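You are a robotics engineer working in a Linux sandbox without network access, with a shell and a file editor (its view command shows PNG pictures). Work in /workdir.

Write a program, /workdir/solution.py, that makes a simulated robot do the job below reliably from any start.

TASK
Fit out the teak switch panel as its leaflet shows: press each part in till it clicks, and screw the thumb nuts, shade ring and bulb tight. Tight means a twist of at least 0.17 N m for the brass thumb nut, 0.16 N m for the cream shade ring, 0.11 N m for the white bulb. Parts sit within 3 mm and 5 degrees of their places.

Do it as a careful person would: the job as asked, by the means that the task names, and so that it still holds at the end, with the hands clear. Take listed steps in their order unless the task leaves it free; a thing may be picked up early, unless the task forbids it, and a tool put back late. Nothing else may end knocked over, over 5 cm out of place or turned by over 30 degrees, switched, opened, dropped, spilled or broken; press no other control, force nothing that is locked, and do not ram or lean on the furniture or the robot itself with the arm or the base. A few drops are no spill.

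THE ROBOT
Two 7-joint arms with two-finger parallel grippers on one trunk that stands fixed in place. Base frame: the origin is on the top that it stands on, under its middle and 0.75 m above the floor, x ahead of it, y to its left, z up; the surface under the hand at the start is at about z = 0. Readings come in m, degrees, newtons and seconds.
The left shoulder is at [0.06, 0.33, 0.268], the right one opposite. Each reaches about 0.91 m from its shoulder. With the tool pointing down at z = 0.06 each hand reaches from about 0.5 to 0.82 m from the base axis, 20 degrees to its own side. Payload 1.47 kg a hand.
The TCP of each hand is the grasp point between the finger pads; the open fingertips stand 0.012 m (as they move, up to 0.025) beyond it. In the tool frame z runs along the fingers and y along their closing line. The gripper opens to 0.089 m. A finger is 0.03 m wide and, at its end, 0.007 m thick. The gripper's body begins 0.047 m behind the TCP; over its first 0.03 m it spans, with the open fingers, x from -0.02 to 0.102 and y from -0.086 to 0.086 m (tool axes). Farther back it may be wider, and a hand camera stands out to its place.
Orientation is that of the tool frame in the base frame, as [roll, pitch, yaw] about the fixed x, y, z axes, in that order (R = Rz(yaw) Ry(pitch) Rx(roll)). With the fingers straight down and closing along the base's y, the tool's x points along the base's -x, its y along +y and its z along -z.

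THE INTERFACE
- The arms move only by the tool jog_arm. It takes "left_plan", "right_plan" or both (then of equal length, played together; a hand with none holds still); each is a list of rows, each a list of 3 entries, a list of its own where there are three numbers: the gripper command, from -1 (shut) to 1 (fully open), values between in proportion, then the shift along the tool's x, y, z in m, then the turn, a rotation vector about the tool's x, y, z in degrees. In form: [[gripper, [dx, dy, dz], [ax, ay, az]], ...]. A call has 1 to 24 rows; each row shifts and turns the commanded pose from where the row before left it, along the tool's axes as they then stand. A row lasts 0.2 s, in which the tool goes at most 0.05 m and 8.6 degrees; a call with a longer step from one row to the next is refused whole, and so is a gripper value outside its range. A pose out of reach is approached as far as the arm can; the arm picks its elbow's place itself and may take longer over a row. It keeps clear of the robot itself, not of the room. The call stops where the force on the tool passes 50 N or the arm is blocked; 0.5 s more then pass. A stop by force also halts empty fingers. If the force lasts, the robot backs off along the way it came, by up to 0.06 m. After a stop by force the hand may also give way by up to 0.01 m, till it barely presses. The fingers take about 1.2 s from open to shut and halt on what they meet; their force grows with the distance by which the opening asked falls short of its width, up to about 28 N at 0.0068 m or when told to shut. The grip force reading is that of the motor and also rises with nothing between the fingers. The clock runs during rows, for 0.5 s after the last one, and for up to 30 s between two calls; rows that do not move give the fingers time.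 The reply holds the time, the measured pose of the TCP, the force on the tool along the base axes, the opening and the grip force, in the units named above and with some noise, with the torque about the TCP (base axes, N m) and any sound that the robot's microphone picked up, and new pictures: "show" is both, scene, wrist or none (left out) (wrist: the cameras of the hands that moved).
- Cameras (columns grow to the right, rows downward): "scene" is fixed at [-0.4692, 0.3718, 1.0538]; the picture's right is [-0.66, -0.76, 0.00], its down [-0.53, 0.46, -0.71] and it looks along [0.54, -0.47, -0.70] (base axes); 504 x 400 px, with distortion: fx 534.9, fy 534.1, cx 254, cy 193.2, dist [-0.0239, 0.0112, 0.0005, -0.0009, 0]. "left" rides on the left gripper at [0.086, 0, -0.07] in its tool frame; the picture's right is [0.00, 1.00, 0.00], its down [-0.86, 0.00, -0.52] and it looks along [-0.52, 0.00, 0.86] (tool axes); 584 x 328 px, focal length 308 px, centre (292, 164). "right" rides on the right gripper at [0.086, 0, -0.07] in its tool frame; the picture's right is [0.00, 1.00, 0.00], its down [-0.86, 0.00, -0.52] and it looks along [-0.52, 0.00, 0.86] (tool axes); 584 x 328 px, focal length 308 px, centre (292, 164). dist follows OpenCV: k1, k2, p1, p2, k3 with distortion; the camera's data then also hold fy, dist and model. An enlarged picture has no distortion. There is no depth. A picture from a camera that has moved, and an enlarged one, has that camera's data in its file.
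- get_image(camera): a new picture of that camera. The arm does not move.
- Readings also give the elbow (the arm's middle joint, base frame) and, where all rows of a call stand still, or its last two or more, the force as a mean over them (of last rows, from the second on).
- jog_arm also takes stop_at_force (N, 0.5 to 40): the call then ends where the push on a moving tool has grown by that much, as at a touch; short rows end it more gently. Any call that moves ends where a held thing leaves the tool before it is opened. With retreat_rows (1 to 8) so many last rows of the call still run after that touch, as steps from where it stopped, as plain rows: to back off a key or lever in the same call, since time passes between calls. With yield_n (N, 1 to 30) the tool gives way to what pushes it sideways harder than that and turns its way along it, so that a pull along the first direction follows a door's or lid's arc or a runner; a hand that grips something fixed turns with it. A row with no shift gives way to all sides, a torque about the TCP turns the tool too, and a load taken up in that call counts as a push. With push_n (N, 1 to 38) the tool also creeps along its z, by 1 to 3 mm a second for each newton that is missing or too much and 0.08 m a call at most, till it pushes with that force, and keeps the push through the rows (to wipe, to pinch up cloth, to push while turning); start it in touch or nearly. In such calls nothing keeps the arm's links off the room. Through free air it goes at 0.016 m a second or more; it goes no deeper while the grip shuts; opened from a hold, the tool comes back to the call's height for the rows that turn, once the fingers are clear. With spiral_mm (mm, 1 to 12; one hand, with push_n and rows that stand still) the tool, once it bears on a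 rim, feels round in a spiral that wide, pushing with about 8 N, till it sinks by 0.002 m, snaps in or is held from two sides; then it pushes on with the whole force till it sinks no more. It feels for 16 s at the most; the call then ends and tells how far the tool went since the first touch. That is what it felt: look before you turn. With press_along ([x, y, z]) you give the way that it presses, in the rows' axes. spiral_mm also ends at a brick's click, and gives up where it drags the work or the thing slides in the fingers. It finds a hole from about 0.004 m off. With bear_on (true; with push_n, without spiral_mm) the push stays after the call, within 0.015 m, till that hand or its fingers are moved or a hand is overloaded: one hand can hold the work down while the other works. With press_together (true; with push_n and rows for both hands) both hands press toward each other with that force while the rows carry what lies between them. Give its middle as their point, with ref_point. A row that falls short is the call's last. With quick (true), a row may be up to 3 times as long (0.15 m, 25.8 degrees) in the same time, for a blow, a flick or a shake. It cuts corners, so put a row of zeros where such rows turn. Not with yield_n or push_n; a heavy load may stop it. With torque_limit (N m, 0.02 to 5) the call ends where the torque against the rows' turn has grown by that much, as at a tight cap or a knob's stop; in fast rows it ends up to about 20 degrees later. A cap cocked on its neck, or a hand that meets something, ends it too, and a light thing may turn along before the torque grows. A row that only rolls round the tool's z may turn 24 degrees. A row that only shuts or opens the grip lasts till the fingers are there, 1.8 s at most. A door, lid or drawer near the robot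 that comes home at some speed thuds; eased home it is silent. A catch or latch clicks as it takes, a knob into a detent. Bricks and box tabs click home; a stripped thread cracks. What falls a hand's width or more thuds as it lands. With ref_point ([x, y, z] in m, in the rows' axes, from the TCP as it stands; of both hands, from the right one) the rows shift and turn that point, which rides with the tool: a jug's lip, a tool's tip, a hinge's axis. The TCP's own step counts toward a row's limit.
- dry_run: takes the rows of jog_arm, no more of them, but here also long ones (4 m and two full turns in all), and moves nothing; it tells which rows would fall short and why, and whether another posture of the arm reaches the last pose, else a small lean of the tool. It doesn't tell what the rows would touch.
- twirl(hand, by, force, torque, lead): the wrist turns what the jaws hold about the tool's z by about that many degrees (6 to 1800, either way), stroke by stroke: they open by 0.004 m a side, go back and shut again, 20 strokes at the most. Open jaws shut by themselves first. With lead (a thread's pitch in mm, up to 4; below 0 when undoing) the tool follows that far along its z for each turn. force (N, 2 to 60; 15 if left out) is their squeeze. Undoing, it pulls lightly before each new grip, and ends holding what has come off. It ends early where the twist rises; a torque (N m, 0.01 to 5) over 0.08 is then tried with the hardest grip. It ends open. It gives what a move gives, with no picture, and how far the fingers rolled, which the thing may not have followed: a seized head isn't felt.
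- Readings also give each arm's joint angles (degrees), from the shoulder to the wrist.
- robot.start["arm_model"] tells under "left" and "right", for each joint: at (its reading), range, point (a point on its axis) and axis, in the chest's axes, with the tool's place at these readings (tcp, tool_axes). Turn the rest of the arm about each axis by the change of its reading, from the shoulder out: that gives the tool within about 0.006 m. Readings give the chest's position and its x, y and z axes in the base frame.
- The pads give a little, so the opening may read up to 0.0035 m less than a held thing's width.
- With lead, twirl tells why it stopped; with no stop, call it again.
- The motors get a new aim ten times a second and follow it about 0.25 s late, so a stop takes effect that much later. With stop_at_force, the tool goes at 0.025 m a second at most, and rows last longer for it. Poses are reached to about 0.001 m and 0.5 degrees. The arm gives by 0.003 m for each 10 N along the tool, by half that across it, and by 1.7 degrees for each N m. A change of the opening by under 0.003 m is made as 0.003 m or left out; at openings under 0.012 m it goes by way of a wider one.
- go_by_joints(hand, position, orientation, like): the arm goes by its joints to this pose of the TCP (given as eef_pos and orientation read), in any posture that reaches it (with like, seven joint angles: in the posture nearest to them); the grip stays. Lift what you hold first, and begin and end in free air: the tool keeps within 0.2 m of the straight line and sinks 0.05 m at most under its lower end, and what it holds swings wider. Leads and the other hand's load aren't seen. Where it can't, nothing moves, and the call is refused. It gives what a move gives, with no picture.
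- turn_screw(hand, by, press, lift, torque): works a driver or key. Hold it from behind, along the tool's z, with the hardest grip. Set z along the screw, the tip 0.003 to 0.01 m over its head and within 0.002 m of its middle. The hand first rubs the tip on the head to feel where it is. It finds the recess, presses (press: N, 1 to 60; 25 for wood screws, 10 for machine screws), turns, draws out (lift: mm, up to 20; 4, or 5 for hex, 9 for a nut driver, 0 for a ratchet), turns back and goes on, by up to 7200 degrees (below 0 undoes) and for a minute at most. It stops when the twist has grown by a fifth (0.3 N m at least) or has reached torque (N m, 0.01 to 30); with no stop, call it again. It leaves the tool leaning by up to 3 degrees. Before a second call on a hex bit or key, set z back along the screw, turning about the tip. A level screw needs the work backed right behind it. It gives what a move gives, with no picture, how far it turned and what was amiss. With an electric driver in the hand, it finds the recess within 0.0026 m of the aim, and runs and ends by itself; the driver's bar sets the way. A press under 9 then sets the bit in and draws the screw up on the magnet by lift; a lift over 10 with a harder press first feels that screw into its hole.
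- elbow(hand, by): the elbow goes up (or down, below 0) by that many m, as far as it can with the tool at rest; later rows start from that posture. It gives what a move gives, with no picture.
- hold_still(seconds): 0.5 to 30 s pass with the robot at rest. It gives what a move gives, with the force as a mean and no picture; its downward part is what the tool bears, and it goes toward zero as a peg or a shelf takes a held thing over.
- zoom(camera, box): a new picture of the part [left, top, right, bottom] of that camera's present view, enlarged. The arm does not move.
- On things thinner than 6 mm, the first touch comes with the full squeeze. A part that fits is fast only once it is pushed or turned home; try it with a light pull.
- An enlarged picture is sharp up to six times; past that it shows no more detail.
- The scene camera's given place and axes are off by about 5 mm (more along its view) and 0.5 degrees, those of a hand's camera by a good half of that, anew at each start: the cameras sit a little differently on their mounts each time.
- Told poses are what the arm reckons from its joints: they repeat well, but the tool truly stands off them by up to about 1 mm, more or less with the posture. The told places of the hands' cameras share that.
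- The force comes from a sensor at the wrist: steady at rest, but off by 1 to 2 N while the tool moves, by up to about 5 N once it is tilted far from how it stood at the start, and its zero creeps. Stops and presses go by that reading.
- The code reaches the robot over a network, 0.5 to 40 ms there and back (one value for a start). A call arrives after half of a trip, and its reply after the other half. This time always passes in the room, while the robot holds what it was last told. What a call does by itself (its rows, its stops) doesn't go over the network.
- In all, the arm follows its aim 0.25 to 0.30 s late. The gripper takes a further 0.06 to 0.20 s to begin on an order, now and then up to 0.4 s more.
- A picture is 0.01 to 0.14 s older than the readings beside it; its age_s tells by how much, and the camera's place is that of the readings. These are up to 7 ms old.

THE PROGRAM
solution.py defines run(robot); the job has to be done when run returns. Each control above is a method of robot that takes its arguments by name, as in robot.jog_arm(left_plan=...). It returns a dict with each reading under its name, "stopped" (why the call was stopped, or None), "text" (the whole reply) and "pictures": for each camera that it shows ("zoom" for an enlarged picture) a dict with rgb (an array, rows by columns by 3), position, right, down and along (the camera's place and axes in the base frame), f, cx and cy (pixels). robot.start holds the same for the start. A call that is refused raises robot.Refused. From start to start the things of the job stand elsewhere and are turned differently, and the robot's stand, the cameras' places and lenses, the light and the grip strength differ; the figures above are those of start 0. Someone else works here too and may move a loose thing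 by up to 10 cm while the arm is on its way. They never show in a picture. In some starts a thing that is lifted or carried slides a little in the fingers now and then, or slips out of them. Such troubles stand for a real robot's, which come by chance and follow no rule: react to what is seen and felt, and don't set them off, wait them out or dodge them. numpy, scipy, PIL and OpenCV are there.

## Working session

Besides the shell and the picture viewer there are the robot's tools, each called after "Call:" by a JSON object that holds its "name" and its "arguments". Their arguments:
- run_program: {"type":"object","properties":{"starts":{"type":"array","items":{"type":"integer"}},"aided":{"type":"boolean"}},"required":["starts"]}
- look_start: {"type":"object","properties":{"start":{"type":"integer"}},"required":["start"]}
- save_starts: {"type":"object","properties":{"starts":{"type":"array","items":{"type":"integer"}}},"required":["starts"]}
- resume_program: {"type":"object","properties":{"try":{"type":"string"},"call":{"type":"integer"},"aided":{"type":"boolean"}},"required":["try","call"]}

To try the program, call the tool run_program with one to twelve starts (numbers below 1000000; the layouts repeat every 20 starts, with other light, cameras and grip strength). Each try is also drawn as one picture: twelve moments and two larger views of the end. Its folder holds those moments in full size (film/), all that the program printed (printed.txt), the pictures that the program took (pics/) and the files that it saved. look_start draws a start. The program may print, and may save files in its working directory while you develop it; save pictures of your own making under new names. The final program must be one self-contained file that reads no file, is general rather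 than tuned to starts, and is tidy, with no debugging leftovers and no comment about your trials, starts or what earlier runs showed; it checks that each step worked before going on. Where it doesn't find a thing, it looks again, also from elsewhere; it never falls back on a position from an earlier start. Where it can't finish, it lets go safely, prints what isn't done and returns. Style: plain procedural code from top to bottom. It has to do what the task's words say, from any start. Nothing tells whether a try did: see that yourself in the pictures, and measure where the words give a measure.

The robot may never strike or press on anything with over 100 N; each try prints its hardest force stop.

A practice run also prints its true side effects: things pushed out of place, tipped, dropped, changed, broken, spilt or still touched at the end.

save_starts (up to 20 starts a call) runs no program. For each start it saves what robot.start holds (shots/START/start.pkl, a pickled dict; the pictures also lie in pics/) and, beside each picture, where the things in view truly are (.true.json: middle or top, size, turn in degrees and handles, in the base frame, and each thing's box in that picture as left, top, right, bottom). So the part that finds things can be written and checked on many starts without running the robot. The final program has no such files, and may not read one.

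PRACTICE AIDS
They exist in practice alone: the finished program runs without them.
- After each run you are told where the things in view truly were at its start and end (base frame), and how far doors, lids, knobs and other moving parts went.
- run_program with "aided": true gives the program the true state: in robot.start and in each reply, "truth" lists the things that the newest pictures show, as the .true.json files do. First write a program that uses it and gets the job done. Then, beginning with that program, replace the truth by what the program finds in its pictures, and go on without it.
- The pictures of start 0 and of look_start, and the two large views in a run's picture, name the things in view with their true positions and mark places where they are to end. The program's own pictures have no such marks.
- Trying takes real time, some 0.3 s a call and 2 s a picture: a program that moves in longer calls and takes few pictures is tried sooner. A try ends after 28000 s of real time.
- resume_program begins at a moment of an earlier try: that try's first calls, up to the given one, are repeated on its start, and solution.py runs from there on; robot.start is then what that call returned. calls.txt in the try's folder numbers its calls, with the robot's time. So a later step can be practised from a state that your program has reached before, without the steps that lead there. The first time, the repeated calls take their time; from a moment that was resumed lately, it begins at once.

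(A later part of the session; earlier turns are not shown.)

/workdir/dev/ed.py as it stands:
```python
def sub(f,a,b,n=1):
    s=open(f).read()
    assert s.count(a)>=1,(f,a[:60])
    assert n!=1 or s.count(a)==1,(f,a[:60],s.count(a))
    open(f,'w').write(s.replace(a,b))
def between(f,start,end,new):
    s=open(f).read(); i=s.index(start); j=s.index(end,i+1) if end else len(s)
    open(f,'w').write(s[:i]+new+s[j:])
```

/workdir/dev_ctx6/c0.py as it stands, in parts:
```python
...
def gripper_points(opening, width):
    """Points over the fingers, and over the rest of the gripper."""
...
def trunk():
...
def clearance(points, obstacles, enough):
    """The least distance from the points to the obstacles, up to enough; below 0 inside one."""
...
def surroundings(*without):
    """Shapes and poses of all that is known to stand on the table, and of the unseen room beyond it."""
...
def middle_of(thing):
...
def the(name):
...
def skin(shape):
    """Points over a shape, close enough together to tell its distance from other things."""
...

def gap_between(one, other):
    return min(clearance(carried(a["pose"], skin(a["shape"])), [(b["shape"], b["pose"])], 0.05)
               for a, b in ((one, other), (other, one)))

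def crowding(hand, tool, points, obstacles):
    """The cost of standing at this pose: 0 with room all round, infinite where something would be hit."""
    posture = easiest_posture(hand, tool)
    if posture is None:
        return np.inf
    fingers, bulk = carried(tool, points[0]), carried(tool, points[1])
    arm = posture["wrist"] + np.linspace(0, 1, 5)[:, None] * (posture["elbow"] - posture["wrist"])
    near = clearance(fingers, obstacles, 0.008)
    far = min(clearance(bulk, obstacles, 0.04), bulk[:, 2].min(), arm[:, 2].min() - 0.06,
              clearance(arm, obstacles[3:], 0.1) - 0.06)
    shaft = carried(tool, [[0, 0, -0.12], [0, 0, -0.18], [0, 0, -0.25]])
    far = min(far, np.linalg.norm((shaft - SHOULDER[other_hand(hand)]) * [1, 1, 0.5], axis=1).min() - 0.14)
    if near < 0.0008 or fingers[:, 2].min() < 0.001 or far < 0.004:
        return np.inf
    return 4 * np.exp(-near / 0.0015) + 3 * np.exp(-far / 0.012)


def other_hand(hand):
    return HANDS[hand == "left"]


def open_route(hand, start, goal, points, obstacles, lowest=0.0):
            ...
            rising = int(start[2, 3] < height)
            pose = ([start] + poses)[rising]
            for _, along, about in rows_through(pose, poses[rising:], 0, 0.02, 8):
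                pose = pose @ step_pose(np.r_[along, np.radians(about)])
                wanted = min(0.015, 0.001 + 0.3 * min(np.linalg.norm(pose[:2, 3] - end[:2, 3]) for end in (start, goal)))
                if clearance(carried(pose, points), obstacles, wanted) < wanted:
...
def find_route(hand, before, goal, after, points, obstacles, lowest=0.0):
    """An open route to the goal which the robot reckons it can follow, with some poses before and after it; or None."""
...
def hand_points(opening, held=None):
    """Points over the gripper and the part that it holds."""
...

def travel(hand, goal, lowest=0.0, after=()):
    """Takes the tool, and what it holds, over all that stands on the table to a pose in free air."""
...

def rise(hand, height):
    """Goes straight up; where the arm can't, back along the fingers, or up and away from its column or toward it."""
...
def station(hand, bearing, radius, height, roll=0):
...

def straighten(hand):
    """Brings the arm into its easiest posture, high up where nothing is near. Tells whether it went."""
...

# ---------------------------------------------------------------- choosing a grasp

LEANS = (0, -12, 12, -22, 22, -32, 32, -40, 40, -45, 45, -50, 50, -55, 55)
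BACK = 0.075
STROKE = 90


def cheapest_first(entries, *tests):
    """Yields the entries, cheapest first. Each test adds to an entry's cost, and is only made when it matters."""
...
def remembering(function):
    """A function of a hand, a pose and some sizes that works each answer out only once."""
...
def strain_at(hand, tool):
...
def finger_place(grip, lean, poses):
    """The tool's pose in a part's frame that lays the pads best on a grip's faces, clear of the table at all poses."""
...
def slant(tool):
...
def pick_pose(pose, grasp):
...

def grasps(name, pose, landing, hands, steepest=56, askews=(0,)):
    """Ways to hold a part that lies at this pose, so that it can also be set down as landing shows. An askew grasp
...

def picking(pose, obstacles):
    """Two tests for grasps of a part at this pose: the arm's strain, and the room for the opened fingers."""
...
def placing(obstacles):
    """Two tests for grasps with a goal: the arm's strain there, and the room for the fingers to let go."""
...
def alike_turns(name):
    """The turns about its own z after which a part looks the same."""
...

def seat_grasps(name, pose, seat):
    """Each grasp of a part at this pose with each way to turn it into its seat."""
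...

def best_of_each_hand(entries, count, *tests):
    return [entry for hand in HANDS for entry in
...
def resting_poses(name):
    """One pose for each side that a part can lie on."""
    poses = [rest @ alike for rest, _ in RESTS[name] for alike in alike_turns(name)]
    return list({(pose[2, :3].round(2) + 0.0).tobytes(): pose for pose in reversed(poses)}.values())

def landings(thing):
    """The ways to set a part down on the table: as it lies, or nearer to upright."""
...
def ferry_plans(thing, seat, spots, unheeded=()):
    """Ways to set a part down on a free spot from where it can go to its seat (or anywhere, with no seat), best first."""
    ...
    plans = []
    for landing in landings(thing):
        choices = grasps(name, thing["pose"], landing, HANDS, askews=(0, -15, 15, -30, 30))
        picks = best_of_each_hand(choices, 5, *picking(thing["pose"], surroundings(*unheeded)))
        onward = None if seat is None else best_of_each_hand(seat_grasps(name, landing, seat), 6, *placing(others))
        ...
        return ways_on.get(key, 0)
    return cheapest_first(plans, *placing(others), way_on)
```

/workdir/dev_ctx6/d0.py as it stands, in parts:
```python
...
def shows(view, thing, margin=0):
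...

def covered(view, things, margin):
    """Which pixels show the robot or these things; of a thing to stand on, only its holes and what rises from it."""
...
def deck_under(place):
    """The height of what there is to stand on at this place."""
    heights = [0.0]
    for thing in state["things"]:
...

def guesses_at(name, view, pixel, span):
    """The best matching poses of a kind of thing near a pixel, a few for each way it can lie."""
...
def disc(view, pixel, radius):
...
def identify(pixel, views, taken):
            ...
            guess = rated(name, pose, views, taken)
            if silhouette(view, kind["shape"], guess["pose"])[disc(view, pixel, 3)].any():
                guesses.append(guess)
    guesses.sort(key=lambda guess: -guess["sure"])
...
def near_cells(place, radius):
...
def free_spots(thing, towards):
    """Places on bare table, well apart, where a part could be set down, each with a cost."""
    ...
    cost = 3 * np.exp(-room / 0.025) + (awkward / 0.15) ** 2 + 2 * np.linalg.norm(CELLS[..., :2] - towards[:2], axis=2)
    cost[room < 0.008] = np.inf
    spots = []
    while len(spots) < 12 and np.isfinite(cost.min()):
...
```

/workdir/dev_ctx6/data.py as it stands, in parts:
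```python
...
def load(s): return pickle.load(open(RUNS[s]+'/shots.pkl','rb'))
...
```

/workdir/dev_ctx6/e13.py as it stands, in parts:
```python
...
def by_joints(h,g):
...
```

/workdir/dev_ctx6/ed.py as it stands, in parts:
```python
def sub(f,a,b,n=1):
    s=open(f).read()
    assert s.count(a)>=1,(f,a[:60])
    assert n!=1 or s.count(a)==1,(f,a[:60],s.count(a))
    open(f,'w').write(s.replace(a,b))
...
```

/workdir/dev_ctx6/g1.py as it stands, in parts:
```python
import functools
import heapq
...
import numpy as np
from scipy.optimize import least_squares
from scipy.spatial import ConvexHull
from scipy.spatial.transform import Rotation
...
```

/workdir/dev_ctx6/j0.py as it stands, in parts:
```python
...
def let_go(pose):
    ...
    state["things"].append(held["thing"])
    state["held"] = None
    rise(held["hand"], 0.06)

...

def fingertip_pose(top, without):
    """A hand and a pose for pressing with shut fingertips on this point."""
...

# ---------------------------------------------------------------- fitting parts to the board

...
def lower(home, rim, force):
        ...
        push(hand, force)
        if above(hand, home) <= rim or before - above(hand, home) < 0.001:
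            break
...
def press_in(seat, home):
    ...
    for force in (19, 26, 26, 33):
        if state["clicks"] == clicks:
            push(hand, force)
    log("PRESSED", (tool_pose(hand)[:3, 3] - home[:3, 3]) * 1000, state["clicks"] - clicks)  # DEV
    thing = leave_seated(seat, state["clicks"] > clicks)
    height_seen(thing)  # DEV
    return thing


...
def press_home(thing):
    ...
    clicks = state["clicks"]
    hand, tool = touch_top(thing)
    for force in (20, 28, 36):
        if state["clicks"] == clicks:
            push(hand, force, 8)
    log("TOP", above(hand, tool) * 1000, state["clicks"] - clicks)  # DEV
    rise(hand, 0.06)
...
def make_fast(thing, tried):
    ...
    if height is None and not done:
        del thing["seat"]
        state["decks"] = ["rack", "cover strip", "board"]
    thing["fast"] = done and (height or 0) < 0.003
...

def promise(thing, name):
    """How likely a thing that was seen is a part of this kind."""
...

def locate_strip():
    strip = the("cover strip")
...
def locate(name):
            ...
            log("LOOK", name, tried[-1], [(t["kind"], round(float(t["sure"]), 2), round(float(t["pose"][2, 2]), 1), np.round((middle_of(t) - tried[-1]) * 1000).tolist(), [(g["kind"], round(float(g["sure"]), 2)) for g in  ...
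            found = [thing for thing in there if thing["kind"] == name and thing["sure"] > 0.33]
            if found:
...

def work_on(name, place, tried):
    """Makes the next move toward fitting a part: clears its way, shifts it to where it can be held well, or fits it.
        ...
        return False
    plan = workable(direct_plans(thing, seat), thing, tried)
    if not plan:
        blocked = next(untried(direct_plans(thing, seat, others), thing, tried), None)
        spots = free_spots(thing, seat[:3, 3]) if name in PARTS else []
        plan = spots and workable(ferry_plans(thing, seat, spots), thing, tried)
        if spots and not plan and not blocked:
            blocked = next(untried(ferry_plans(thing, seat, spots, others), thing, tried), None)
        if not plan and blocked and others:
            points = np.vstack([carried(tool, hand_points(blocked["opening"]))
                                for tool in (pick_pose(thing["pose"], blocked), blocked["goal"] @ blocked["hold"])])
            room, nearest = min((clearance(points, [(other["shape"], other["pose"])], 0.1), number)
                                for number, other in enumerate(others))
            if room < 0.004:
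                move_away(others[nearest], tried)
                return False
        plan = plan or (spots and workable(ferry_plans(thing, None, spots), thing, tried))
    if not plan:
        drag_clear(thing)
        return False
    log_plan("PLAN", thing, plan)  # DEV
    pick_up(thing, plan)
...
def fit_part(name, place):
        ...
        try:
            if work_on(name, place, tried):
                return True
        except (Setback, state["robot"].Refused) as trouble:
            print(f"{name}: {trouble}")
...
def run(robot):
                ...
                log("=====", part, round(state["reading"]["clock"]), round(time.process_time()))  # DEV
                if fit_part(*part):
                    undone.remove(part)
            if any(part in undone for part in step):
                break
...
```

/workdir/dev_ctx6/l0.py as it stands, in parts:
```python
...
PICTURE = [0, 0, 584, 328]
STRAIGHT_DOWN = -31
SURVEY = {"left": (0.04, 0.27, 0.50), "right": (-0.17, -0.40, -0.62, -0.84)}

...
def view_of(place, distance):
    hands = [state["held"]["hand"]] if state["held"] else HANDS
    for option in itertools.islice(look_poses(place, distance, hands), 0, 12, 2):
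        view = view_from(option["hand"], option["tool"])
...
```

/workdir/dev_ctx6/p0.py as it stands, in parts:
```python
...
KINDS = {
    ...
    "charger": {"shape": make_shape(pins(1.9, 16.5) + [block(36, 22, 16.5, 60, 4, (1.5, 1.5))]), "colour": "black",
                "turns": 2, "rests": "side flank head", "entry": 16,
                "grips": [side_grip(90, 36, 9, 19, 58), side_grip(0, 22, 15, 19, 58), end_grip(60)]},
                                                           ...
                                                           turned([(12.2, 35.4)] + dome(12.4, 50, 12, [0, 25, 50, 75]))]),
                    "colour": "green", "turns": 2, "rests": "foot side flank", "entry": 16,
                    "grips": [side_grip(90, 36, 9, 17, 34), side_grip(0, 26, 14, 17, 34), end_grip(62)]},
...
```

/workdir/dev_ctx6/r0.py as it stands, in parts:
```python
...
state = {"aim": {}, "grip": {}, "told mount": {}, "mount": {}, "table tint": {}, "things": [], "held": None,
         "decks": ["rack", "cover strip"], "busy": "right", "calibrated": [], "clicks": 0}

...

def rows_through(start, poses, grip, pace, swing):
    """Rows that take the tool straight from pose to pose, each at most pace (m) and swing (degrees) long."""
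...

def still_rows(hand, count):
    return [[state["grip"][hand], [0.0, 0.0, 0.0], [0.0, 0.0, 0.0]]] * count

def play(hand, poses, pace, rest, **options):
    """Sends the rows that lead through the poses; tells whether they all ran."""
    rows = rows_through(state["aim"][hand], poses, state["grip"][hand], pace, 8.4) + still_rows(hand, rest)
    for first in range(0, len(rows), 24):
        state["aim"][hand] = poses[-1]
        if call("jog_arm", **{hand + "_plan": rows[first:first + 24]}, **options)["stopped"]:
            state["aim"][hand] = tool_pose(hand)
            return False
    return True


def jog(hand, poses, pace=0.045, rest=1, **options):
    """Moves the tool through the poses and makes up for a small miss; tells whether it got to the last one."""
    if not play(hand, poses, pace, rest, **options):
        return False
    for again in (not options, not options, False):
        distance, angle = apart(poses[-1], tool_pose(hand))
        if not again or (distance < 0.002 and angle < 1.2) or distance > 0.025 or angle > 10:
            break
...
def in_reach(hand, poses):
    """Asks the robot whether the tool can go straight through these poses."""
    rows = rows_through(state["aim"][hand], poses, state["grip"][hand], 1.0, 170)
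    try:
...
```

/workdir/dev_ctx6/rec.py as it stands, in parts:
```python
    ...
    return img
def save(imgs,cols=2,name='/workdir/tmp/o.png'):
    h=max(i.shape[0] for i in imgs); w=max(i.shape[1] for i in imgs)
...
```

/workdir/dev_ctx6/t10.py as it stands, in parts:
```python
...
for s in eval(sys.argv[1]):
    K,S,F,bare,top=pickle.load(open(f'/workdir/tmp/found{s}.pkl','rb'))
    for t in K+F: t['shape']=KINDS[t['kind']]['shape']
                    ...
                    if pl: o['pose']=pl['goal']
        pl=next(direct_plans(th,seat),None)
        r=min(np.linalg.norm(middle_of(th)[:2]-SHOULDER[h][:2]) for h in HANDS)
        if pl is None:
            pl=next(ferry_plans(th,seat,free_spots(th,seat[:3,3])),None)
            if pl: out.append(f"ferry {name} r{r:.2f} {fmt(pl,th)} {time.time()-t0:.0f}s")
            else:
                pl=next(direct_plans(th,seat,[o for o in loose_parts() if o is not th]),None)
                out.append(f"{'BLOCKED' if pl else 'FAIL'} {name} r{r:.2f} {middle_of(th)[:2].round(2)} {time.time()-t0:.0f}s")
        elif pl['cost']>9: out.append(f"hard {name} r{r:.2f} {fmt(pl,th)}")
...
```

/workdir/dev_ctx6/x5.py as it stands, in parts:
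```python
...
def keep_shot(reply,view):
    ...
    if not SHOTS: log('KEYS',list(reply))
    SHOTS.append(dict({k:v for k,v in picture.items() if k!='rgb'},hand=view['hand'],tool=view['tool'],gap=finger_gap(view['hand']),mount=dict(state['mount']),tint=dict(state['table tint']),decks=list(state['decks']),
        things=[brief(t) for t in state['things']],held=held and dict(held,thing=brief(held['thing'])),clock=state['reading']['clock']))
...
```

```bash
cd /workdir/dev; cat > /tmp/e.py <<'E'
from ed import *
between('r0.py','def rows_through','def still_rows','''def poses_between(start, poses, pace, swing):
    """Poses on the straight ways from pose to pose, at most pace (m) and swing (degrees) apart."""
    steps = []
    for goal in poses:
        step = pose_step(inverse(start) @ goal)
        count = int(np.ceil(max(1, np.linalg.norm(step[:3]) / pace, np.degrees(np.linalg.norm(step[3:])) / swing)))
        steps += [start @ step_pose(step * done / count) for done in range(1, count + 1)]
        start = goal
    return steps


def rows_through(hand, poses, pace, swing):
    steps = [state["aim"][hand]] + poses_between(state["aim"][hand], poses, pace, swing)
    moves = [pose_step(inverse(start) @ goal) for start, goal in zip(steps, steps[1:])]
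    return [[state["grip"][hand], move[:3].tolist(), np.degrees(move[3:]).tolist()] for move in moves]


''')
between('r0.py','def play(','def jog(','''def play(hand, poses, pace, rest, **options):
    """Sends the rows that lead through the poses; tells whether they all ran and left the tool near the last."""
    steps = poses_between(state["aim"][hand], poses, pace, 8.4)
    while steps:
        leg, steps = steps[:21], steps[21:]
        rows = rows_through(hand, leg, 0.049, 8.5) + still_rows(hand, 0 if steps else rest)
        state["aim"][hand] = leg[-1]
        stopped = call("jog_arm", **{hand + "_plan": rows}, **options)["stopped"]
        distance, angle = apart(leg[-1], tool_pose(hand))
        if stopped or distance > 0.025 or angle > 10:
            state["aim"][hand] = tool_pose(hand)
            return False
    return True


''')
sub('r0.py','if not again or (distance < 0.002 and angle < 1.2) or distance > 0.025 or angle > 10:','if not again or (distance < 0.002 and angle < 1.2):')
sub('r0.py','rows = rows_through(state["aim"][hand], poses, state["grip"][hand], 1.0, 170)','rows = rows_through(hand, poses, 1.0, 170)')
sub('r0.py','"decks": ["rack", "cover strip"], ','"lost": set(), ')
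sub('c0.py','''            pose = ([start] + poses)[rising]
            for _, along, about in rows_through(pose, poses[rising:], 0, 0.02, 8):
                pose = pose @ step_pose(np.r_[along, np.radians(about)])
''','''            for pose in poses_between(([start] + poses)[rising], poses[rising:], 0.02, 8):
''')
between('c0.py','def crowding(','def other_hand','''def crowding(hand, tool, points, obstacles):
    """The cost of standing at this pose: 0 with room all round, infinite where something would be hit or where the
    robot keeps its hands from itself."""
    posture = easiest_posture(hand, tool)
    if posture is None:
        return np.inf
    fingers, bulk = carried(tool, points[0]), carried(tool, points[1])
    arm = posture["wrist"] + np.linspace(0, 1, 5)[:, None] * (posture["elbow"] - posture["wrist"])
    near = clearance(fingers, obstacles, 0.008)
    far = min(clearance(bulk, obstacles, 0.04), bulk[:, 2].min(), arm[:, 2].min() - 0.06,
              clearance(arm, obstacles[3:], 0.1) - 0.06, np.linalg.norm(arm[:, :2], axis=1).min() - 0.06,
              np.linalg.norm(bulk - SHOULDER[other_hand(hand)] - 0.02 * UP, axis=1).min() - 0.095)
    column = min(np.linalg.norm(cloud[:, :2] - shoulder[:2], axis=1).min() - radius
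                 for cloud, radius in ((fingers, 0.072), (bulk, 0.068)) for shoulder in SHOULDER.values())
    if near < 0.0008 or fingers[:, 2].min() < 0.001 or far < 0.004 or column < 0:
        return np.inf
    return 4 * np.exp(-near / 0.0015) + 3 * np.exp(-far / 0.012) + 3 * np.exp(-column / 0.005)


''')
between('c0.py','def travel(','def rise(','''def own_points(hand):
    """Points over a gripper as it is told to stand, and over what it holds."""
    opening = (state["grip"][hand] + 1) / 2 * WIDEST if state["grip"][hand] > -1 else finger_gap(hand)
    return hand_points(opening, state["held"] if state["held"] and state["held"]["hand"] == hand else None)


def travel(hand, goal, lowest=0.0, after=()):
    """Takes the tool, and what it holds, over all that stands on the table to a pose in free air. Where that fails or
    leaves the elbow far out of place, it goes once more from a straightened arm."""
    for first in (True, False):
        poses = find_route(hand, [], goal, list(after), own_points(hand), surroundings(), lowest)
        there = poses and jog(hand, poses)
        posture = there and easiest_posture(hand, goal)
        twisted = posture and np.linalg.norm(posture["elbow"] - state["reading"][hand + "_elbow"]) > 0.13
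        if there and not (first and twisted):
            return
        log("TRAVEL", bool(poses), bool(there), bool(twisted))  # DEV
        if not first or (poses and state["reading"]["stopped"]):
            raise Setback("the arm was stopped on its way" if poses else "there is no way for the arm")
        straighten(hand)


''')
between('c0.py','def straighten(','# ---------------------------------------------------------------- choosing','''def by_joints(hand, goal):
    """Takes the arm, if it can, to its easiest posture for a pose high in free air."""
    with contextlib.suppress(state["robot"].Refused):
        call("go_by_joints", hand=hand, position=goal[:3, 3].tolist(), like=easiest_posture(hand, goal)["joints"].tolist(),
             orientation=Rotation.from_matrix(goal[:3, :3]).as_euler("xyz", degrees=True).tolist())


def straighten(hand):
    """Brings the arm into its easiest posture, high up where nothing is near."""
    side = 1 if hand == "left" else -1
    rest = station(hand, side * np.clip(side * polar(hand, state["aim"][hand])[0], -50, 80), 0.3, 0.36)
    if tool_pose(hand)[2, 3] < 0.28:
        poses = find_route(hand, [], raised(rest, -0.06), [], own_points(hand), surroundings())
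        jog(hand, poses) if poses else rise(hand, 0.27 - tool_pose(hand)[2, 3])
    if tool_pose(hand)[2, 3] > 0.22:
        by_joints(hand, rest)


def parking(hand):
    """A pose out on the arm's own side, where its shoulder and elbow leave the most room for the other."""
    return station(hand, 130 if hand == "left" else -130, 0.52, 0.3)


def park(hand):
    if apart(parking(hand), tool_pose(hand))[0] > 0.02:
        straighten(hand)
        by_joints(hand, parking(hand))
    if apart(parking(hand), tool_pose(hand))[0] > 0.02:
        travel(hand, parking(hand), 0.23)


def use(hand):
    """Gets one hand ready for work, with the other out of its way."""
    park(other_hand(hand))
    state["busy"] = hand
    posture = easiest_posture(hand, tool_pose(hand))
    twisted = posture and abs(posture["joints"][2] - state["reading"][hand + "_joint angles"][2]) > 35
    if twisted or apart(parking(hand), tool_pose(hand))[0] < 0.02:
        straighten(hand)


''')
sub('g1.py','import functools','import contextlib\nimport functools')
sub('g1.py','from scipy.optimize import least_squares\n','')
E
python3 /tmp/e.py; grep -n 'decks' *.py | grep -v '_old\|^t[0-9]\|^e[0-9]' | cut -c1-170
```

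```text
d0.py:73:        if thing["kind"] in state["decks"]:
d0.py:106:        if thing["kind"] in state["decks"]:
j0.py:112:    state["decks"] = ["rack", "cover strip", "board"]
j0.py:362:        state["decks"] = ["rack", "cover strip", "board"]
j0.py:397:            state["decks"] = ["rack", "cover strip", "board"]
r0.py:9:         "decks": ["rack", "cover strip"], "busy": "right", "calibrated": [], "clicks": 0}
rec.py:25:    state['mount']=dict(sh['mount']); state['table tint']=dict(sh['tint']); state['decks']=list(sh['decks'])
x5.py:17:    SHOTS.append(dict({k:v for k,v in picture.items() if k!='rgb'},hand=view['hand'],tool=view['tool'],gap=finger_gap(view['hand']),mount=dict(state['mount']),tiTraceback (most recent call last):
  File "/tmp/e.py", line 1, in <module>
    from ed import *
ModuleNotFoundError: No module named 'ed'
```

```bash
cd /workdir/dev; export PYTHONPATH=/workdir/dev; python3 /tmp/e.py; cat > /tmp/e.py <<'E'
from ed import *
sub('c0.py','''        straighten(hand)
        by_joints(hand, parking(hand))
''','''        straighten(hand)
        by_joints(hand, station(hand, 80 if hand == "left" else -80, 0.3, 0.36))
        by_joints(hand, parking(hand))
''')
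# decks and lost parts
sub('d0.py','def covered(view, things, margin):','''def is_deck(thing):
    """Whether parts may lie on this thing; on the board they are looked for only once one has gone astray."""
    return "deck" in KINDS.get(thing["kind"], {}) and ("seat" not in thing or bool(state["lost"]))


def over(thing, place):
    return np.all(np.abs(carried(inverse(thing["pose"]), place)[:2]) < thing["shape"]["high"][:2])


def covered(view, things, margin):''')
sub('d0.py','''        if thing["kind"] in state["decks"]:
            holes''','''        if is_deck(thing):
            holes''')
between('d0.py','    heights = [0.0]','def guesses_at','''    return max((thing["pose"][2, 3] + KINDS[thing["kind"]]["deck"] * MM
                for thing in state["things"] if is_deck(thing) and over(thing, place)), default=0.0)


''')
sub('d0.py','''            if silhouette(view, kind["shape"], guess["pose"])[disc(view, pixel, 3)].any():
''','''            possible = name in state["lost"] or not over(the("board"), middle_of(guess))
            if possible and silhouette(view, kind["shape"], guess["pose"])[disc(view, pixel, 3)].any():
''')
sub('j0.py','''    state["held"] = None
    state["decks"] = ["rack", "cover strip", "board"]''','''    state["held"] = None
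    state["lost"].add(held["thing"]["kind"])''')
sub('j0.py','''        del thing["seat"]
        state["decks"] = ["rack", "cover strip", "board"]''','''        del thing["seat"]
        state["lost"].add(thing["kind"])''')
sub('j0.py','''            state["decks"] = ["rack", "cover strip", "board"]''','''            state["lost"].add(name)''')
sub('j0.py','''                if fit_part(*part):
                    undone.remove(part)
''','''                if fit_part(*part):
                    undone.remove(part)
''')
sub('rec.py',"state['decks']=list(sh['decks'])","state['lost']=set(sh.get('lost',[]))")
sub('x5.py',"decks=list(state['decks'])","lost=list(state['lost'])")
E
python3 /tmp/e.py; grep -n "over\b" j0.py | head
```

```text
27:        raise Setback("the arm was stopped over a part")
79:        raise Setback("the arm was stopped over the table")
115:def recover():
187:    """Brings the held part just over its seat, by what the hand's camera shows of both. Returns the tool's pose home."""
204:        over = raised(home, entry + 0.007)
205:        distance, angle = apart(over, view["tool"])
206:        log("LINE", (over[:3, 3] - view["tool"][:3, 3]) * 1000, round(angle, 2))  # DEV
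209:        level = raised(over, max(0, view["tool"][2, 3] - over[2, 3]))
210:        if not in_reach(hand, [level, home]) or not jog(hand, [level, over], pace=0.012):
272:    """Lays the held strip over the modules and studs. Returns it once it lies flat; if it doesn't, it is still held."""
```

```bash
cd /workdir/dev; export PYTHONPATH=/workdir/dev; cat > /tmp/e.py <<'E'
from ed import *
sub('d0.py','def over(thing','def lies_over(thing')
sub('d0.py','and over(thing, place)','and lies_over(thing, place)')
sub('d0.py','not over(the("board")','not lies_over(the("board")')
between('c0.py','def grasps(','def picking(','''def grasps(name, pose, landing, hands, steepest=STEEP, makeshift=False):
    """Ways to hold a part that lies at this pose, so that it can also be set down as landing shows. Makeshift ways hold
    it by one end, or come askew and turn it as the fingers shut."""
    kind = KINDS[name]
    floors = {0.0} | {other["pose"][2, 3] + KINDS[other["kind"]]["deck"] * MM for other in state["things"]
                      if "deck" in KINDS.get(other["kind"], {}) and other["kind"] != name
                      and clearance(carried(pose, kind["shape"]["points"]), [(other["shape"], other["pose"])], 1) < 0.02}
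    ends = [dict(grip, half=5, middle=side * grip["half"], cost=grip["cost"] + 1.5)
            for grip in kind["grips"] for side in (1, -1) if makeshift and grip["half"] >= 15]
    found = []
    for grip, bearing in itertools.product(kind["grips"] + ends, range(0, 1 if kind["turns"] else 180, 30)):
        grip = dict(grip, frame=turn("z", bearing) @ grip["frame"])
        up, up_later = (pose @ grip["frame"])[2], (landing @ grip["frame"])[2]
        if max(abs(up[1]), abs(up_later[1])) > 0.45:
            continue
        askews = (0, -15, 15, -30, 30) if makeshift and min(2 * grip["half"], 30) >= grip["width"] else [0]
        for lean, floor in itertools.product(np.degrees(np.arctan2(up_later[0], up_later[2])) + LEANS, floors):
            axes = grip["frame"] @ turn("y", lean) @ turn("x", 180)
            if slant(pose @ axes) > STEEP or slant(landing @ axes) > steepest:
                continue
            held, cost = finger_place(grip, lean, [raised(pose, -floor), landing])
            cost += (slant(landing @ axes) / 30) ** 2 + (slant(pose @ axes) / 60) ** 2
            for hand, roll, askew in itertools.product(hands, (0, 180), askews) if np.isfinite(cost) else []:
                hold = held @ turn("z", roll)
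                flat_sight = (slant(landing @ hold @ turn("y", STRAIGHT_DOWN)) / 62) ** 4
                found.append({"hand": hand, "hold": hold, "width": grip["width"] * MM, "askew": askew,
                              "cost": cost + flat_sight + abs(askew) / 8 + 0.4 * (hand != state["busy"])})
    return found


''')
sub('c0.py','STROKE = 90\n','STROKE = 90\nGENTLE, STEEP = 25, 56\nSTRAIGHT_DOWN = -31\n')
sub('l0.py','STRAIGHT_DOWN = -31\n','')
between('c0.py','def seat_grasps(','def best_of_each_hand','''def seat_grasps(name, pose, seat, steepest=GENTLE):
    """Each grasp of a part at this pose with each way to turn it into its seat."""
    kind = KINDS[name]
    steepest, rolls = (1, [0, STROKE / 2, STROKE]) if "thread" in kind else (STEEP if "plug" in kind else steepest, [0])
    return [dict(grasp, goal=seat @ alike, seating=True, rolls=rolls)
            for grasp in grasps(name, pose, seat, state["calibrated"], steepest) for alike in alike_turns(name)]


def direct_plans(thing, seat, steepest, unheeded=()):
    """Ways to take a part straight to its seat, best first."""
    reach, room = picking(thing["pose"], surroundings(*unheeded))
    reach_later, room_later = placing(surroundings(thing, *unheeded))
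    yield from cheapest_first(seat_grasps(thing["kind"], thing["pose"], seat, steepest), reach, reach_later, room, room_later)


''')
sub('c0.py','''    """One pose for each side that a part can lie on."""
    poses = [rest @ alike for rest, _ in RESTS[name] for alike in alike_turns(name)]
''','''    """One pose for each side that a part can lie on; a plug doesn't stand on its pins."""
    poses = [rest @ alike for rest, _ in RESTS[name] for alike in alike_turns(name)
             if rest[2, 2] < 0.9 or "plug" not in KINDS[name]]
''')
sub('c0.py','HANDS, askews=(0, -15, 15, -30, 30))','HANDS, makeshift=True)')
sub('c0.py','best_of_each_hand(choices, 5,','best_of_each_hand(choices, 8,')
sub('c0.py','    return cheapest_first(plans, *placing(others), way_on)','    yield from cheapest_first(plans, *placing(others), way_on)')
sub('p0.py','"turns": 2, "rests": "side flank head", "entry": 16,','"turns": 2, "rests": "side flank head", "entry": 16, "plug": True,')
sub('p0.py','"rests": "foot side flank", "entry": 16,','"rests": "foot side flank", "entry": 16, "plug": True,')
sub('t10.py','pl=next(direct_plans(th,seat),None)','pl=next(direct_plans(th,seat,GENTLE),None)')
sub('t10.py','''            else:
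                pl=next(direct_plans(th,seat,[o''','''            elif (pl:=next(direct_plans(th,seat,STEEP),None)): out.append(f"steep {name} r{r:.2f} {fmt(pl,th)}")
            else:
                pl=next(direct_plans(th,seat,STEEP,[o''')
sub('t10.py','''pl=next(ferry_plans(th,seat,free_spots(th,seat[:3,3])),None)''','''pl=next(ferry_plans(th,seat,free_spots(th,seat[:3,3])),None) if name in PARTS else None''')
E
python3 /tmp/e.py; (OMP_NUM_THREADS=1 python3 t10.py "range(0,20,2)" > /tmp/a.txt 2>&1 &) ; OMP_NUM_THREADS=1 timeout 560 python3 t10.py "range(1,20,2)" > /tmp/b.txt 2>&1; cat /tmp/a.txt /tmp/b.txt
```

```text
Traceback (most recent call last):
  File "/workdir/dev/t10.py", line 1, in <module>
    from data import *
  File "/workdir/dev/data.py", line 3, in <module>
    from v0 import *
  File "/workdir/dev/v0.py", line 1, in <module>
    from c0 import *
  File "/workdir/dev/c0.py", line 1, in <module>
    from p0 import *
  File "/workdir/dev/p0.py", line 1, in <module>
    from k1 import *
  File "/workdir/dev/k1.py", line 1, in <module>
    from r0 import *
  File "/workdir/dev/r0.py", line 1, in <module>
    from g1 import *
  File "/workdir/dev/g1.py", line 6, in <module>
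    import cv2
ModuleNotFoundError: No module named 'cv2'
Traceback (most recent call last):
  File "/workdir/dev/t10.py", line 1, in <module>
    from data import *
  File "/workdir/dev/data.py", line 3, in <module>
    from v0 import *
  File "/workdir/dev/v0.py", line 1, in <module>
    from c0 import *
  File "/workdir/dev/c0.py", line 1, in <module>
    from p0 import *
  File "/workdir/dev/p0.py", line 1, in <module>
    from k1 import *
  File "/workdir/dev/k1.py", line 1, in <module>
    from r0 import *
  File "/workdir/dev/r0.py", line 1, in <module>
    from g1 import *
  File "/workdir/dev/g1.py", line 6, in <module>
    import cv2
ModuleNotFoundError: No module named 'cv2'
```

```bash
cd /workdir/dev; (OMP_NUM_THREADS=1 python3 t10.py "range(0,20,2)" > /tmp/a.txt 2>&1 &) ; OMP_NUM_THREADS=1 timeout 560 python3 t10.py "range(1,20,2)" > /tmp/b.txt 2>&1; sleep 15; cat /tmp/a.txt /tmp/b.txt
```

```text
0 [ 0.28 -0.35] 16s ferry charger r0.35 r c10 w36 s12/12 6s
2 [ 0.27 -0.25] 18s no shade ring | ferry regulator r0.10 r c8 w46 s22/22 5s | ferry knob r0.36 r c5 w28 s32/32 5s
4 [ 0.27 -0.02] 38s ferry red module r0.09 r c5 w24 s22/22 10s | ferry white module r0.49 r c6 w24 s12/12 8s | FAIL cover strip r0.49 [ 0.44 -0.02] 9s | ferry night light r0.42 r c18 w36 s40/40 3s
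6 [ 0.26 -0.24] 14s ferry brown socket r0.10 l c4 w46 s12/12 5s
8 [ 0.29 -0.1 ] 24s clear night light r c9 w26 s35/55 | FAIL cover strip r0.45 [ 0.43 -0.07] 7s | hard brown socket r0.11 r c10 w46 s22/22 | ferry shade ring r0.10 l c3 w54 s22/22 5s | ferry bulb r0.13 l c1 w46 s12/12 4s
10 [ 0.29 -0.26] 20s clear charger r c5 w36 s0/0 | FAIL knob r0.10 [ 0.16 -0.33] 10s
12 [ 0.28 -0.12] 10s clear charger r c6 w36 s12/12
14 [ 0.28 -0.15] 28s clear night light l c11 w26 s40/50 a-15 | ferry charger r0.47 r c8 w36 s0/0 14s | hard night light r0.43 l c10 w26 s50/40
1 [ 0.26 -0.02] 27s ferry shade ring r0.11 l c2 w54 s22/22 6s | ferry charger r0.46 r c10 w36 s12/12 10s
3 [ 0.28 -0.45] 14s ferry thumb nut r0.15 r c1 w24 s22/22 4s | ferry charger r0.42 r c10 w36 s12/12 4s
5 [ 0.28 -0.35] 8s 
7 [ 0.28 -0.25] 28s FAIL cover strip r0.39 [ 0.44 -0.24] 7s | ferry charger r0.37 r c9 w36 s0/0 10s
9 [ 0.3  -0.55] 26s ferry red module r0.09 r c9 w24 s22/22 8s | BLOCKED fuse carrier r0.19 [ 0.02 -0.14] 12s
11 [ 0.26 -0.35] 17s ferry white module r0.10 r c5 w24 s22/22 6s | ferry charger r0.56 r c9 w36 s0/0 3s
13 [ 0.29 -0.22] 14s FAIL cover strip r0.38 [ 0.43 -0.22] 6s
15 [ 0.28 -0.3 ] 10s clear night light l c8 w26 s45/45 | hard night light r0.43 r c10 w26 s50/40
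17 [ 0.3  -0.38] 20s FAIL cover strip r0.39 [ 0.45 -0.35] 8s | FAIL charger r0.45 [ 0.45 -0.54] 2s
19 [ 0.28 -0.35] 16s ferry charger r0.14 r c13 w36 s22/22 6s
```

```bash
cd /workdir/dev; tail -2 /tmp/a.txt; cat > t15.py <<'E'
from data import *
from d0 import *
from PIL import Image
def top_view(things,c,R=0.16,S=2500):
    im=np.full((int(2*R*S),int(2*R*S),3),255,np.uint8)
    for shape,pose,name in [(s,p,'') for s,p in trunk()]+[(t['shape'],t['pose'],t['kind']) for t in things]:
        for b in shape['bodies']:
            p=carried(pose,b['points']); px=np.stack([R-(p[:,1]-c[1]),R-(p[:,0]-c[0])],1)*S
            cv2.polylines(im,[cv2.convexHull(px.astype(np.int32))],True,(0,0,0),1)
        cv2.putText(im,name,tuple(px.mean(0).astype(int).tolist()),0,0.5,(255,0,0))
    return im
ims=[]
for s,name in eval(sys.argv[1]):
    K,S,F,bare,top=pickle.load(open(f'/workdir/tmp/found{s}.pkl','rb'))
    for t in K+F: t['shape']=KINDS[t['kind']]['shape']
    th=max((t for t in F+K if t['kind']==name),key=lambda t:t['sure']); print(s,name,middle_of(th),th['pose'][:3,2].round(2))
    ims.append(top_view(K+S+F,middle_of(th),S=1600))
Image.fromarray(np.hstack(ims)).save('/workdir/tmp/o.png')
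E
python3 t15.py "[(10,'knob'),(17,'charger'),(16,'charger')]"
```

```text
14 [ 0.28 -0.15] 28s clear night light l c11 w26 s40/50 a-15 | ferry charger r0.47 r c8 w36 s0/0 14s | hard night light r0.43 l c10 w26 s50/40
16 [ 0.28 -0.26] 36s ferry red module r0.09 r c9 w24 s32/32 12s | ferry thumb nut r0.63 r c5 w24 s40/40 6s | ferry charger r0.39 r c12 w60 s0/0 10s
10 knob [ 0.161 -0.334  0.01 ] [0. 0. 1.]
17 charger [ 0.454 -0.544  0.011] [-0.95  0.31  0.  ]
16 charger [ 0.36  -0.573  0.011] [-0.07  1.    0.  ]
```

View /workdir/tmp/o.png

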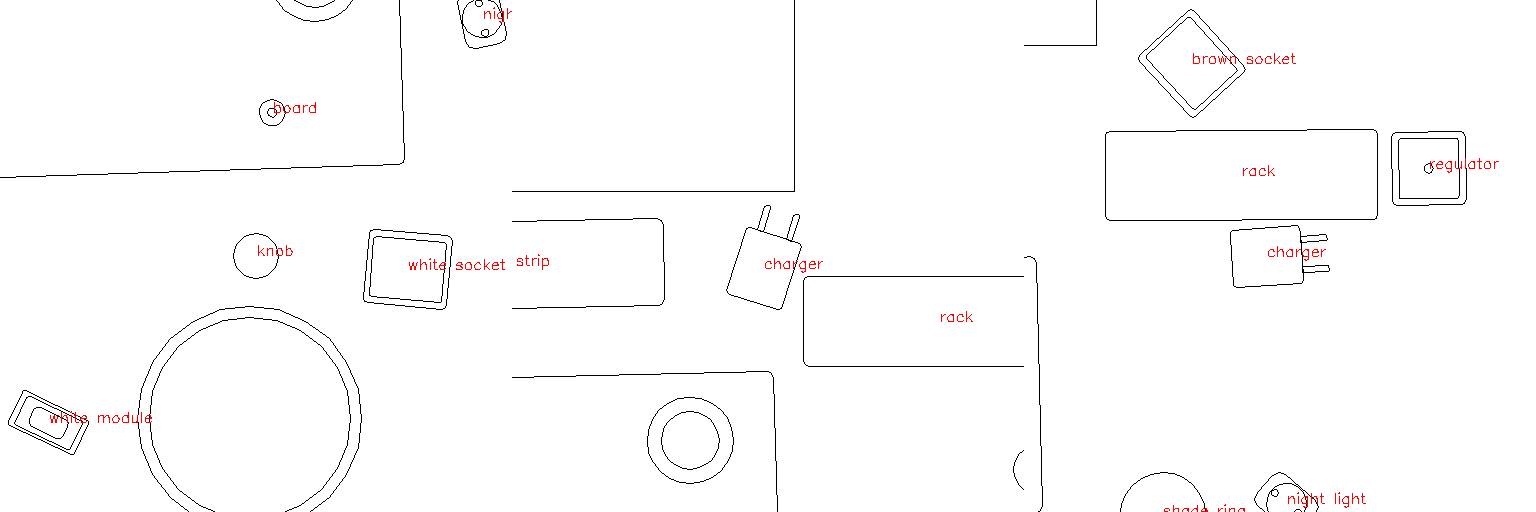

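```bash
cd /workdir/dev; python3 - <<'E'
from ed import *
between('j0.py','def fingertip_pose(','# ---------------------------------------------------------------- fitting parts','''def fingertip_plans(thing, steps):
    """Ways to set shut fingertips on the top of a thing and to draw it by one of these steps, best first."""
    obstacles = surroundings(thing)
    top = np.r_[middle_of(thing)[:2], carried(thing["pose"], thing["shape"]["points"])[:, 2].max()]
    room = remembering(lambda hand, tool: strain_at(hand, tool) + crowding(hand, tool, gripper_points(0, 0), obstacles))
    plans = []
    for bearing, (tilt, roll) in itertools.product(range(0, 360, 30), [(0, 0), *itertools.product((10, 20, 30), range(0, 360, 45))]):
        axes = turn("z", bearing) @ turn("y", tilt) @ turn("z", roll) @ turn("x", 180)
        corners = carried(axes, oblong(28, 12, tip_reach(0) / MM))
        tool = shift(*(top - corners[corners[:, 2] < corners[:, 2].min() + MM].mean(0))) @ axes
        plans += [{"hand": hand, "tool": tool, "step": step, "cost": cost + (tilt / 15) ** 2 + (hand != state["busy"])}
                  for hand in state["calibrated"] for step, cost in steps]
    return cheapest_first(plans, lambda plan: room(plan["hand"], raised(plan["tool"], 0.002)),
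                          lambda plan: room(plan["hand"], shift(*plan["step"]) @ raised(plan["tool"], 0.002)))


def touch_top(thing, steps=((np.zeros(3), 0),)):
    """Sets shut fingertips on the top of a thing. Returns the plan by which they came."""
    for plan in itertools.islice(fingertip_plans(thing, steps), 0, 60, 3):
        hand, hover = plan["hand"], raised(plan["tool"], 0.035)
        use(hand)
        set_fingers(hand, 0)
        work = [plan["tool"], shift(*plan["step"]) @ plan["tool"], shift(*plan["step"]) @ hover]
        if find_route(hand, [], hover, work, own_points(hand), surroundings()):
            travel(hand, hover, after=work)
            jog(hand, [raised(plan["tool"], -0.004)], pace=0.004, rest=0, stop_at_force=4)
            return plan
    raise Setback(f"no fingertip gets to the {thing['kind']}")


def drag_steps(thing):
    """Steps by which a thing can slide to where it has more room, each with a cost."""
    others = [{"shape": shape, "pose": pose} for shape, pose in surroundings(thing)]
    others = [other for other in others if gap_between(thing, other, 0.15) < 0.15]
    reaches = np.array([0.03 if other["shape"]["high"][2] > 0.1 else 0.01 for other in others])

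    def gaps(step):
        return np.array([gap_between(dict(thing, pose=shift(*step) @ thing["pose"]), other, 0.15) for other in others])

    now, steps = gaps(np.zeros(3)), []
    for angle in range(0, 360, 30):
        for length in (0.01, 0.02, 0.03, 0.045, 0.06, 0.08, 0.1):
            later = gaps(turn("z", angle)[:3, 0] * length)
            if np.any(later < np.minimum(now - 0.0005, 0.005)):
                break
            gain = np.sum(reaches * (np.exp(-now / reaches) - np.exp(-later / reaches))) - 0.02 * length
            steps += [(turn("z", angle)[:3, 0] * length, -800 * gain)] if gain > 0 else []
    return steps


def drag_clear(thing):
    """Draws a thing away from what hems it in, with the fingertips pressed on its top."""
    plan = touch_top(thing, drag_steps(thing))
    hand = plan["hand"]
    log("DRAG", thing["kind"], hand, plan["step"], slant(plan["tool"]))  # DEV
    push(hand, 6, 3)
    jog(hand, [shift(*plan["step"]) @ state["aim"][hand]], pace=0.005, push_n=6, press_along=(-tool_pose(hand)[2, :3]).tolist())
    state["aim"][hand] = tool_pose(hand)
    rise(hand, 0.04)
    thing["pose"] = shift(*plan["step"]) @ thing["pose"]


''')
sub('c0.py','''def gap_between(one, other):
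    return min(clearance(carried(a["pose"], skin(a["shape"])), [(b["shape"], b["pose"])], 0.05)''','''def gap_between(one, other, enough=0.05):
    return min(clearance(carried(a["pose"], skin(a["shape"])), [(b["shape"], b["pose"])], enough)''')
sub('j0.py','''    hand, tool = touch_top(thing)
''','''    plan = touch_top(thing)
    hand = plan["hand"]
''')
sub('j0.py','log("TOP", above(hand, tool) * 1000','log("TOP", above(hand, plan["tool"]) * 1000')
sub('j0.py','before - above(hand, home) < 0.001:','before - above(hand, home) < 0.0025:')
sub('j0.py','''    thing = leave_seated(seat, state["clicks"] > clicks)
''','''    if state["clicks"] == clicks:
        foot = inverse(the("board")["pose"] @ seat) @ sight_held()["tool"] @ inverse(state["held"]["hold"])
        log("FOOT", foot[:3, 3] * 1000, slant(foot @ turn("x", 180)))  # DEV
        if foot[2, 3] > 0.003 and (np.linalg.norm(foot[:2, 3]) > 0.004 or slant(foot @ turn("x", 180)) > 7):
            return None
    thing = leave_seated(seat, state["clicks"] > clicks)
''')
between('j0.py','def promise(','def locate_strip','''def nearness(thing):
    """How likely it is, by where a thing lies, that it belongs to this job and not to other work further along."""
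    x, y, _ = middle_of(thing) - middle_of(the("board"))
    return np.exp(-(np.hypot(x, y) / 0.8) ** 4 - (max(y, 0) / 0.53) ** 8)


def promise(thing, name):
    """How likely a thing that was seen is a part of this kind."""
    alike = KINDS[thing["kind"]]["colour"] == KINDS[name]["colour"]
    return nearness(thing) * max([guess["sure"] for guess in thing["guesses"] if guess["kind"] == name], default=0.1 * alike)


''')
sub('j0.py','thing["kind"] == name and thing["sure"] > 0.33]','thing["kind"] == name and promise(thing, name) > 0.3]')
sub('j0.py','''        use(hand)
        lift = [tool, raised(tool, 0.05)]
''','''        use(hand)
        if abs(finger_gap(hand) - plan["opening"]) > 0.004:
            set_fingers(hand, plan["opening"])
        lift = [tool, raised(tool, 0.05)]
''')
between('j0.py','    plan = workable(direct_plans(thing, seat), thing, tried)','    log_plan("PLAN"','''    spots = free_spots(thing, seat[:3, 3]) if name in PARTS else []
    plan = (workable(direct_plans(thing, seat, GENTLE), thing, tried) or workable(ferry_plans(thing, seat, spots), thing, tried)
            or workable(direct_plans(thing, seat, STEEP), thing, tried))
    if not plan:
        hindrance = in_the_way(thing, seat, spots, others, tried)
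        if hindrance:
            move_away(hindrance, tried)
            return False
        plan = workable(ferry_plans(thing, None, spots), thing, tried)
    if not plan:
        tried.clear()
        drag_clear(thing)
        return False
''')
sub('j0.py','def work_on(','''def in_the_way(thing, seat, spots, others, tried):
    """The one among other parts that keeps the hand from a plan that would else be good; None if there is none."""
    plans = itertools.chain(direct_plans(thing, seat, STEEP, others), ferry_plans(thing, seat, spots, others))
    plan = next(untried(plans, thing, tried), None)
    if not plan:
        return None
    points = np.vstack([carried(tool, hand_points(plan["opening"]))
                        for tool in (pick_pose(thing["pose"], plan), plan["goal"] @ plan["hold"])])
    rooms = [clearance(points, [(other["shape"], other["pose"])], 0.1) for other in others]
    return others[np.argmin(rooms)] if min(rooms, default=1) < 0.004 else None


def work_on(''')
sub('j0.py','''            if work_on(name, place, tried):
                return True''','''            if work_on(name, place, tried):
                state["lost"] = {thing["kind"] for thing in wanted_parts() if lies_over(the("board"), middle_of(thing))}
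                return True''')
sub('c0.py','    for landing in landings(thing):','    for landing in landings(thing) if spots else []:')
sub('d0.py','    cost[room < 0.008] = np.inf\n','    cost[(room < 0.008) | near_cells(middle_of(thing), 0.03)] = np.inf\n')
sub('l0.py','look_poses(place, distance, hands), 0, 12, 2)','look_poses(place, distance, hands), 0, 24, 3)')
E
cat > t16.py <<'E'
from data import *
from j0 import *
import time
for s,name in eval(sys.argv[1]):
    K,S,F,bare,top=pickle.load(open(f'/workdir/tmp/found{s}.pkl','rb'))
    for t in K+F: t['shape']=KINDS[t['kind']]['shape']
    F=[t for t in F if abs(middle_of(t)[1]-K[0]['pose'][1,3])<0.62]
    F.sort(key=lambda t:-t['sure']+max(0,abs(middle_of(t)[1]-K[0]['pose'][1,3])-0.47)*5)
    F=[t for i,t in enumerate(F) if all(np.linalg.norm(middle_of(t)-middle_of(u))>0.017 for u in F[:i])]
    state.update(things=K+S+F,bare=bare,top=top,busy='right',calibrated=['right']+['left']*int(K[0]['pose'][1,3]>-0.4))
    B=K[0]['pose']
    for n,p in [x for st in STEPS for x in st]:
        th=next((t for t in state['things'] if t['kind']==n and 'seat' not in t),None)
        seat=B@shift(*np.array(p)*MM)
        if n==name: break
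        if th: th['pose']=seat; th['seat']=1
    for k in range(3):
        t0=time.time(); st=drag_steps(th); t1=time.time(); pl=next(fingertip_plans(th,st),None)
        if not pl: print(s,name,'no drag',len(st)); break
        th['pose']=shift(*pl['step'])@th['pose']
        nx=next(direct_plans(th,seat,STEEP),None) or (name in PARTS and next(ferry_plans(th,seat,free_spots(th,seat[:3,3])),None))
        print(s,name,len(st),pl['hand'],pl['step'].round(3),round(slant(pl['tool'])),round(pl['cost'],1),f'{t1-t0:.1f} {time.time()-t1:.1f}',nx and (nx['seating'],round(nx['cost'],1),round(slant(nx['goal']@nx['hold']))),flush=True)
        if nx: break
E
OMP_NUM_THREADS=1 python3 t16.py "[(10,'knob'),(17,'charger')]+[(s,'cover strip') for s in (4,7,8,13,17,18)]"; tail -1 /tmp/a.txt
```

```text
10 knob 32 right [-0.  -0.1  0. ] 30 1.4 0.3 3.6 (True, np.float64(3.6), 22)
17 charger 16 right [-0.022  0.039  0.   ] 0 -8.3 0.1 6.6 (False, np.float64(10.0), 0)
4 cover strip 25 right [-0.039 -0.023  0.   ] 0 -8.7 0.1 1.2 (True, np.float64(2.5), 0)
7 cover strip 23 right [-0.026  0.015  0.   ] 0 -6.3 0.1 1.2 (True, np.float64(2.5), 0)
8 cover strip 19 right [-0.017 -0.01   0.   ] 0 -3.6 0.1 2.8 (True, np.float64(5.4), 0)
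13 cover strip 9 right [-0.01   0.017  0.   ] 0 -1.3 0.1 2.4 (True, np.float64(5.8), 0)
17 cover strip 17 right [-0.026  0.015  0.   ] 0 -5.2 0.1 1.5 (True, np.float64(5.2), 12)
18 cover strip 17 right [-0.03  0.    0.  ] 0 -18.5 0.1 3.5 False
18 cover strip no drag 0
18 [ 0.3  -0.25] 18s clear night light FAIL | FAIL cover strip r0.39 [ 0.44 -0.3 ] 7s | FAIL night light r0.42 [ 0.48 -0.38] 1s
```

```bash
cd /workdir/dev; sed -i 's/ims.append(top_view(K+S+F,middle_of(th),S=1600))/ims.append(top_view(K+S+F,middle_of(th),R=0.22,S=1500))/' t15.py; python3 t15.py "[(18,'cover strip'),(4,'cover strip')]"; ls ../shots | head -30 | tr '\n' ' '; ls -d ../runs/*start18
```

```text
18 cover strip [ 0.445 -0.304  0.005] [0. 0. 1.]
4 cover strip [ 0.443 -0.019  0.005] [0. 0. 1.]
0 1 10 11 12 13 14 15 16 17 18 19 2 3 4 5 6 7 8 9 ../runs/020_start18
```

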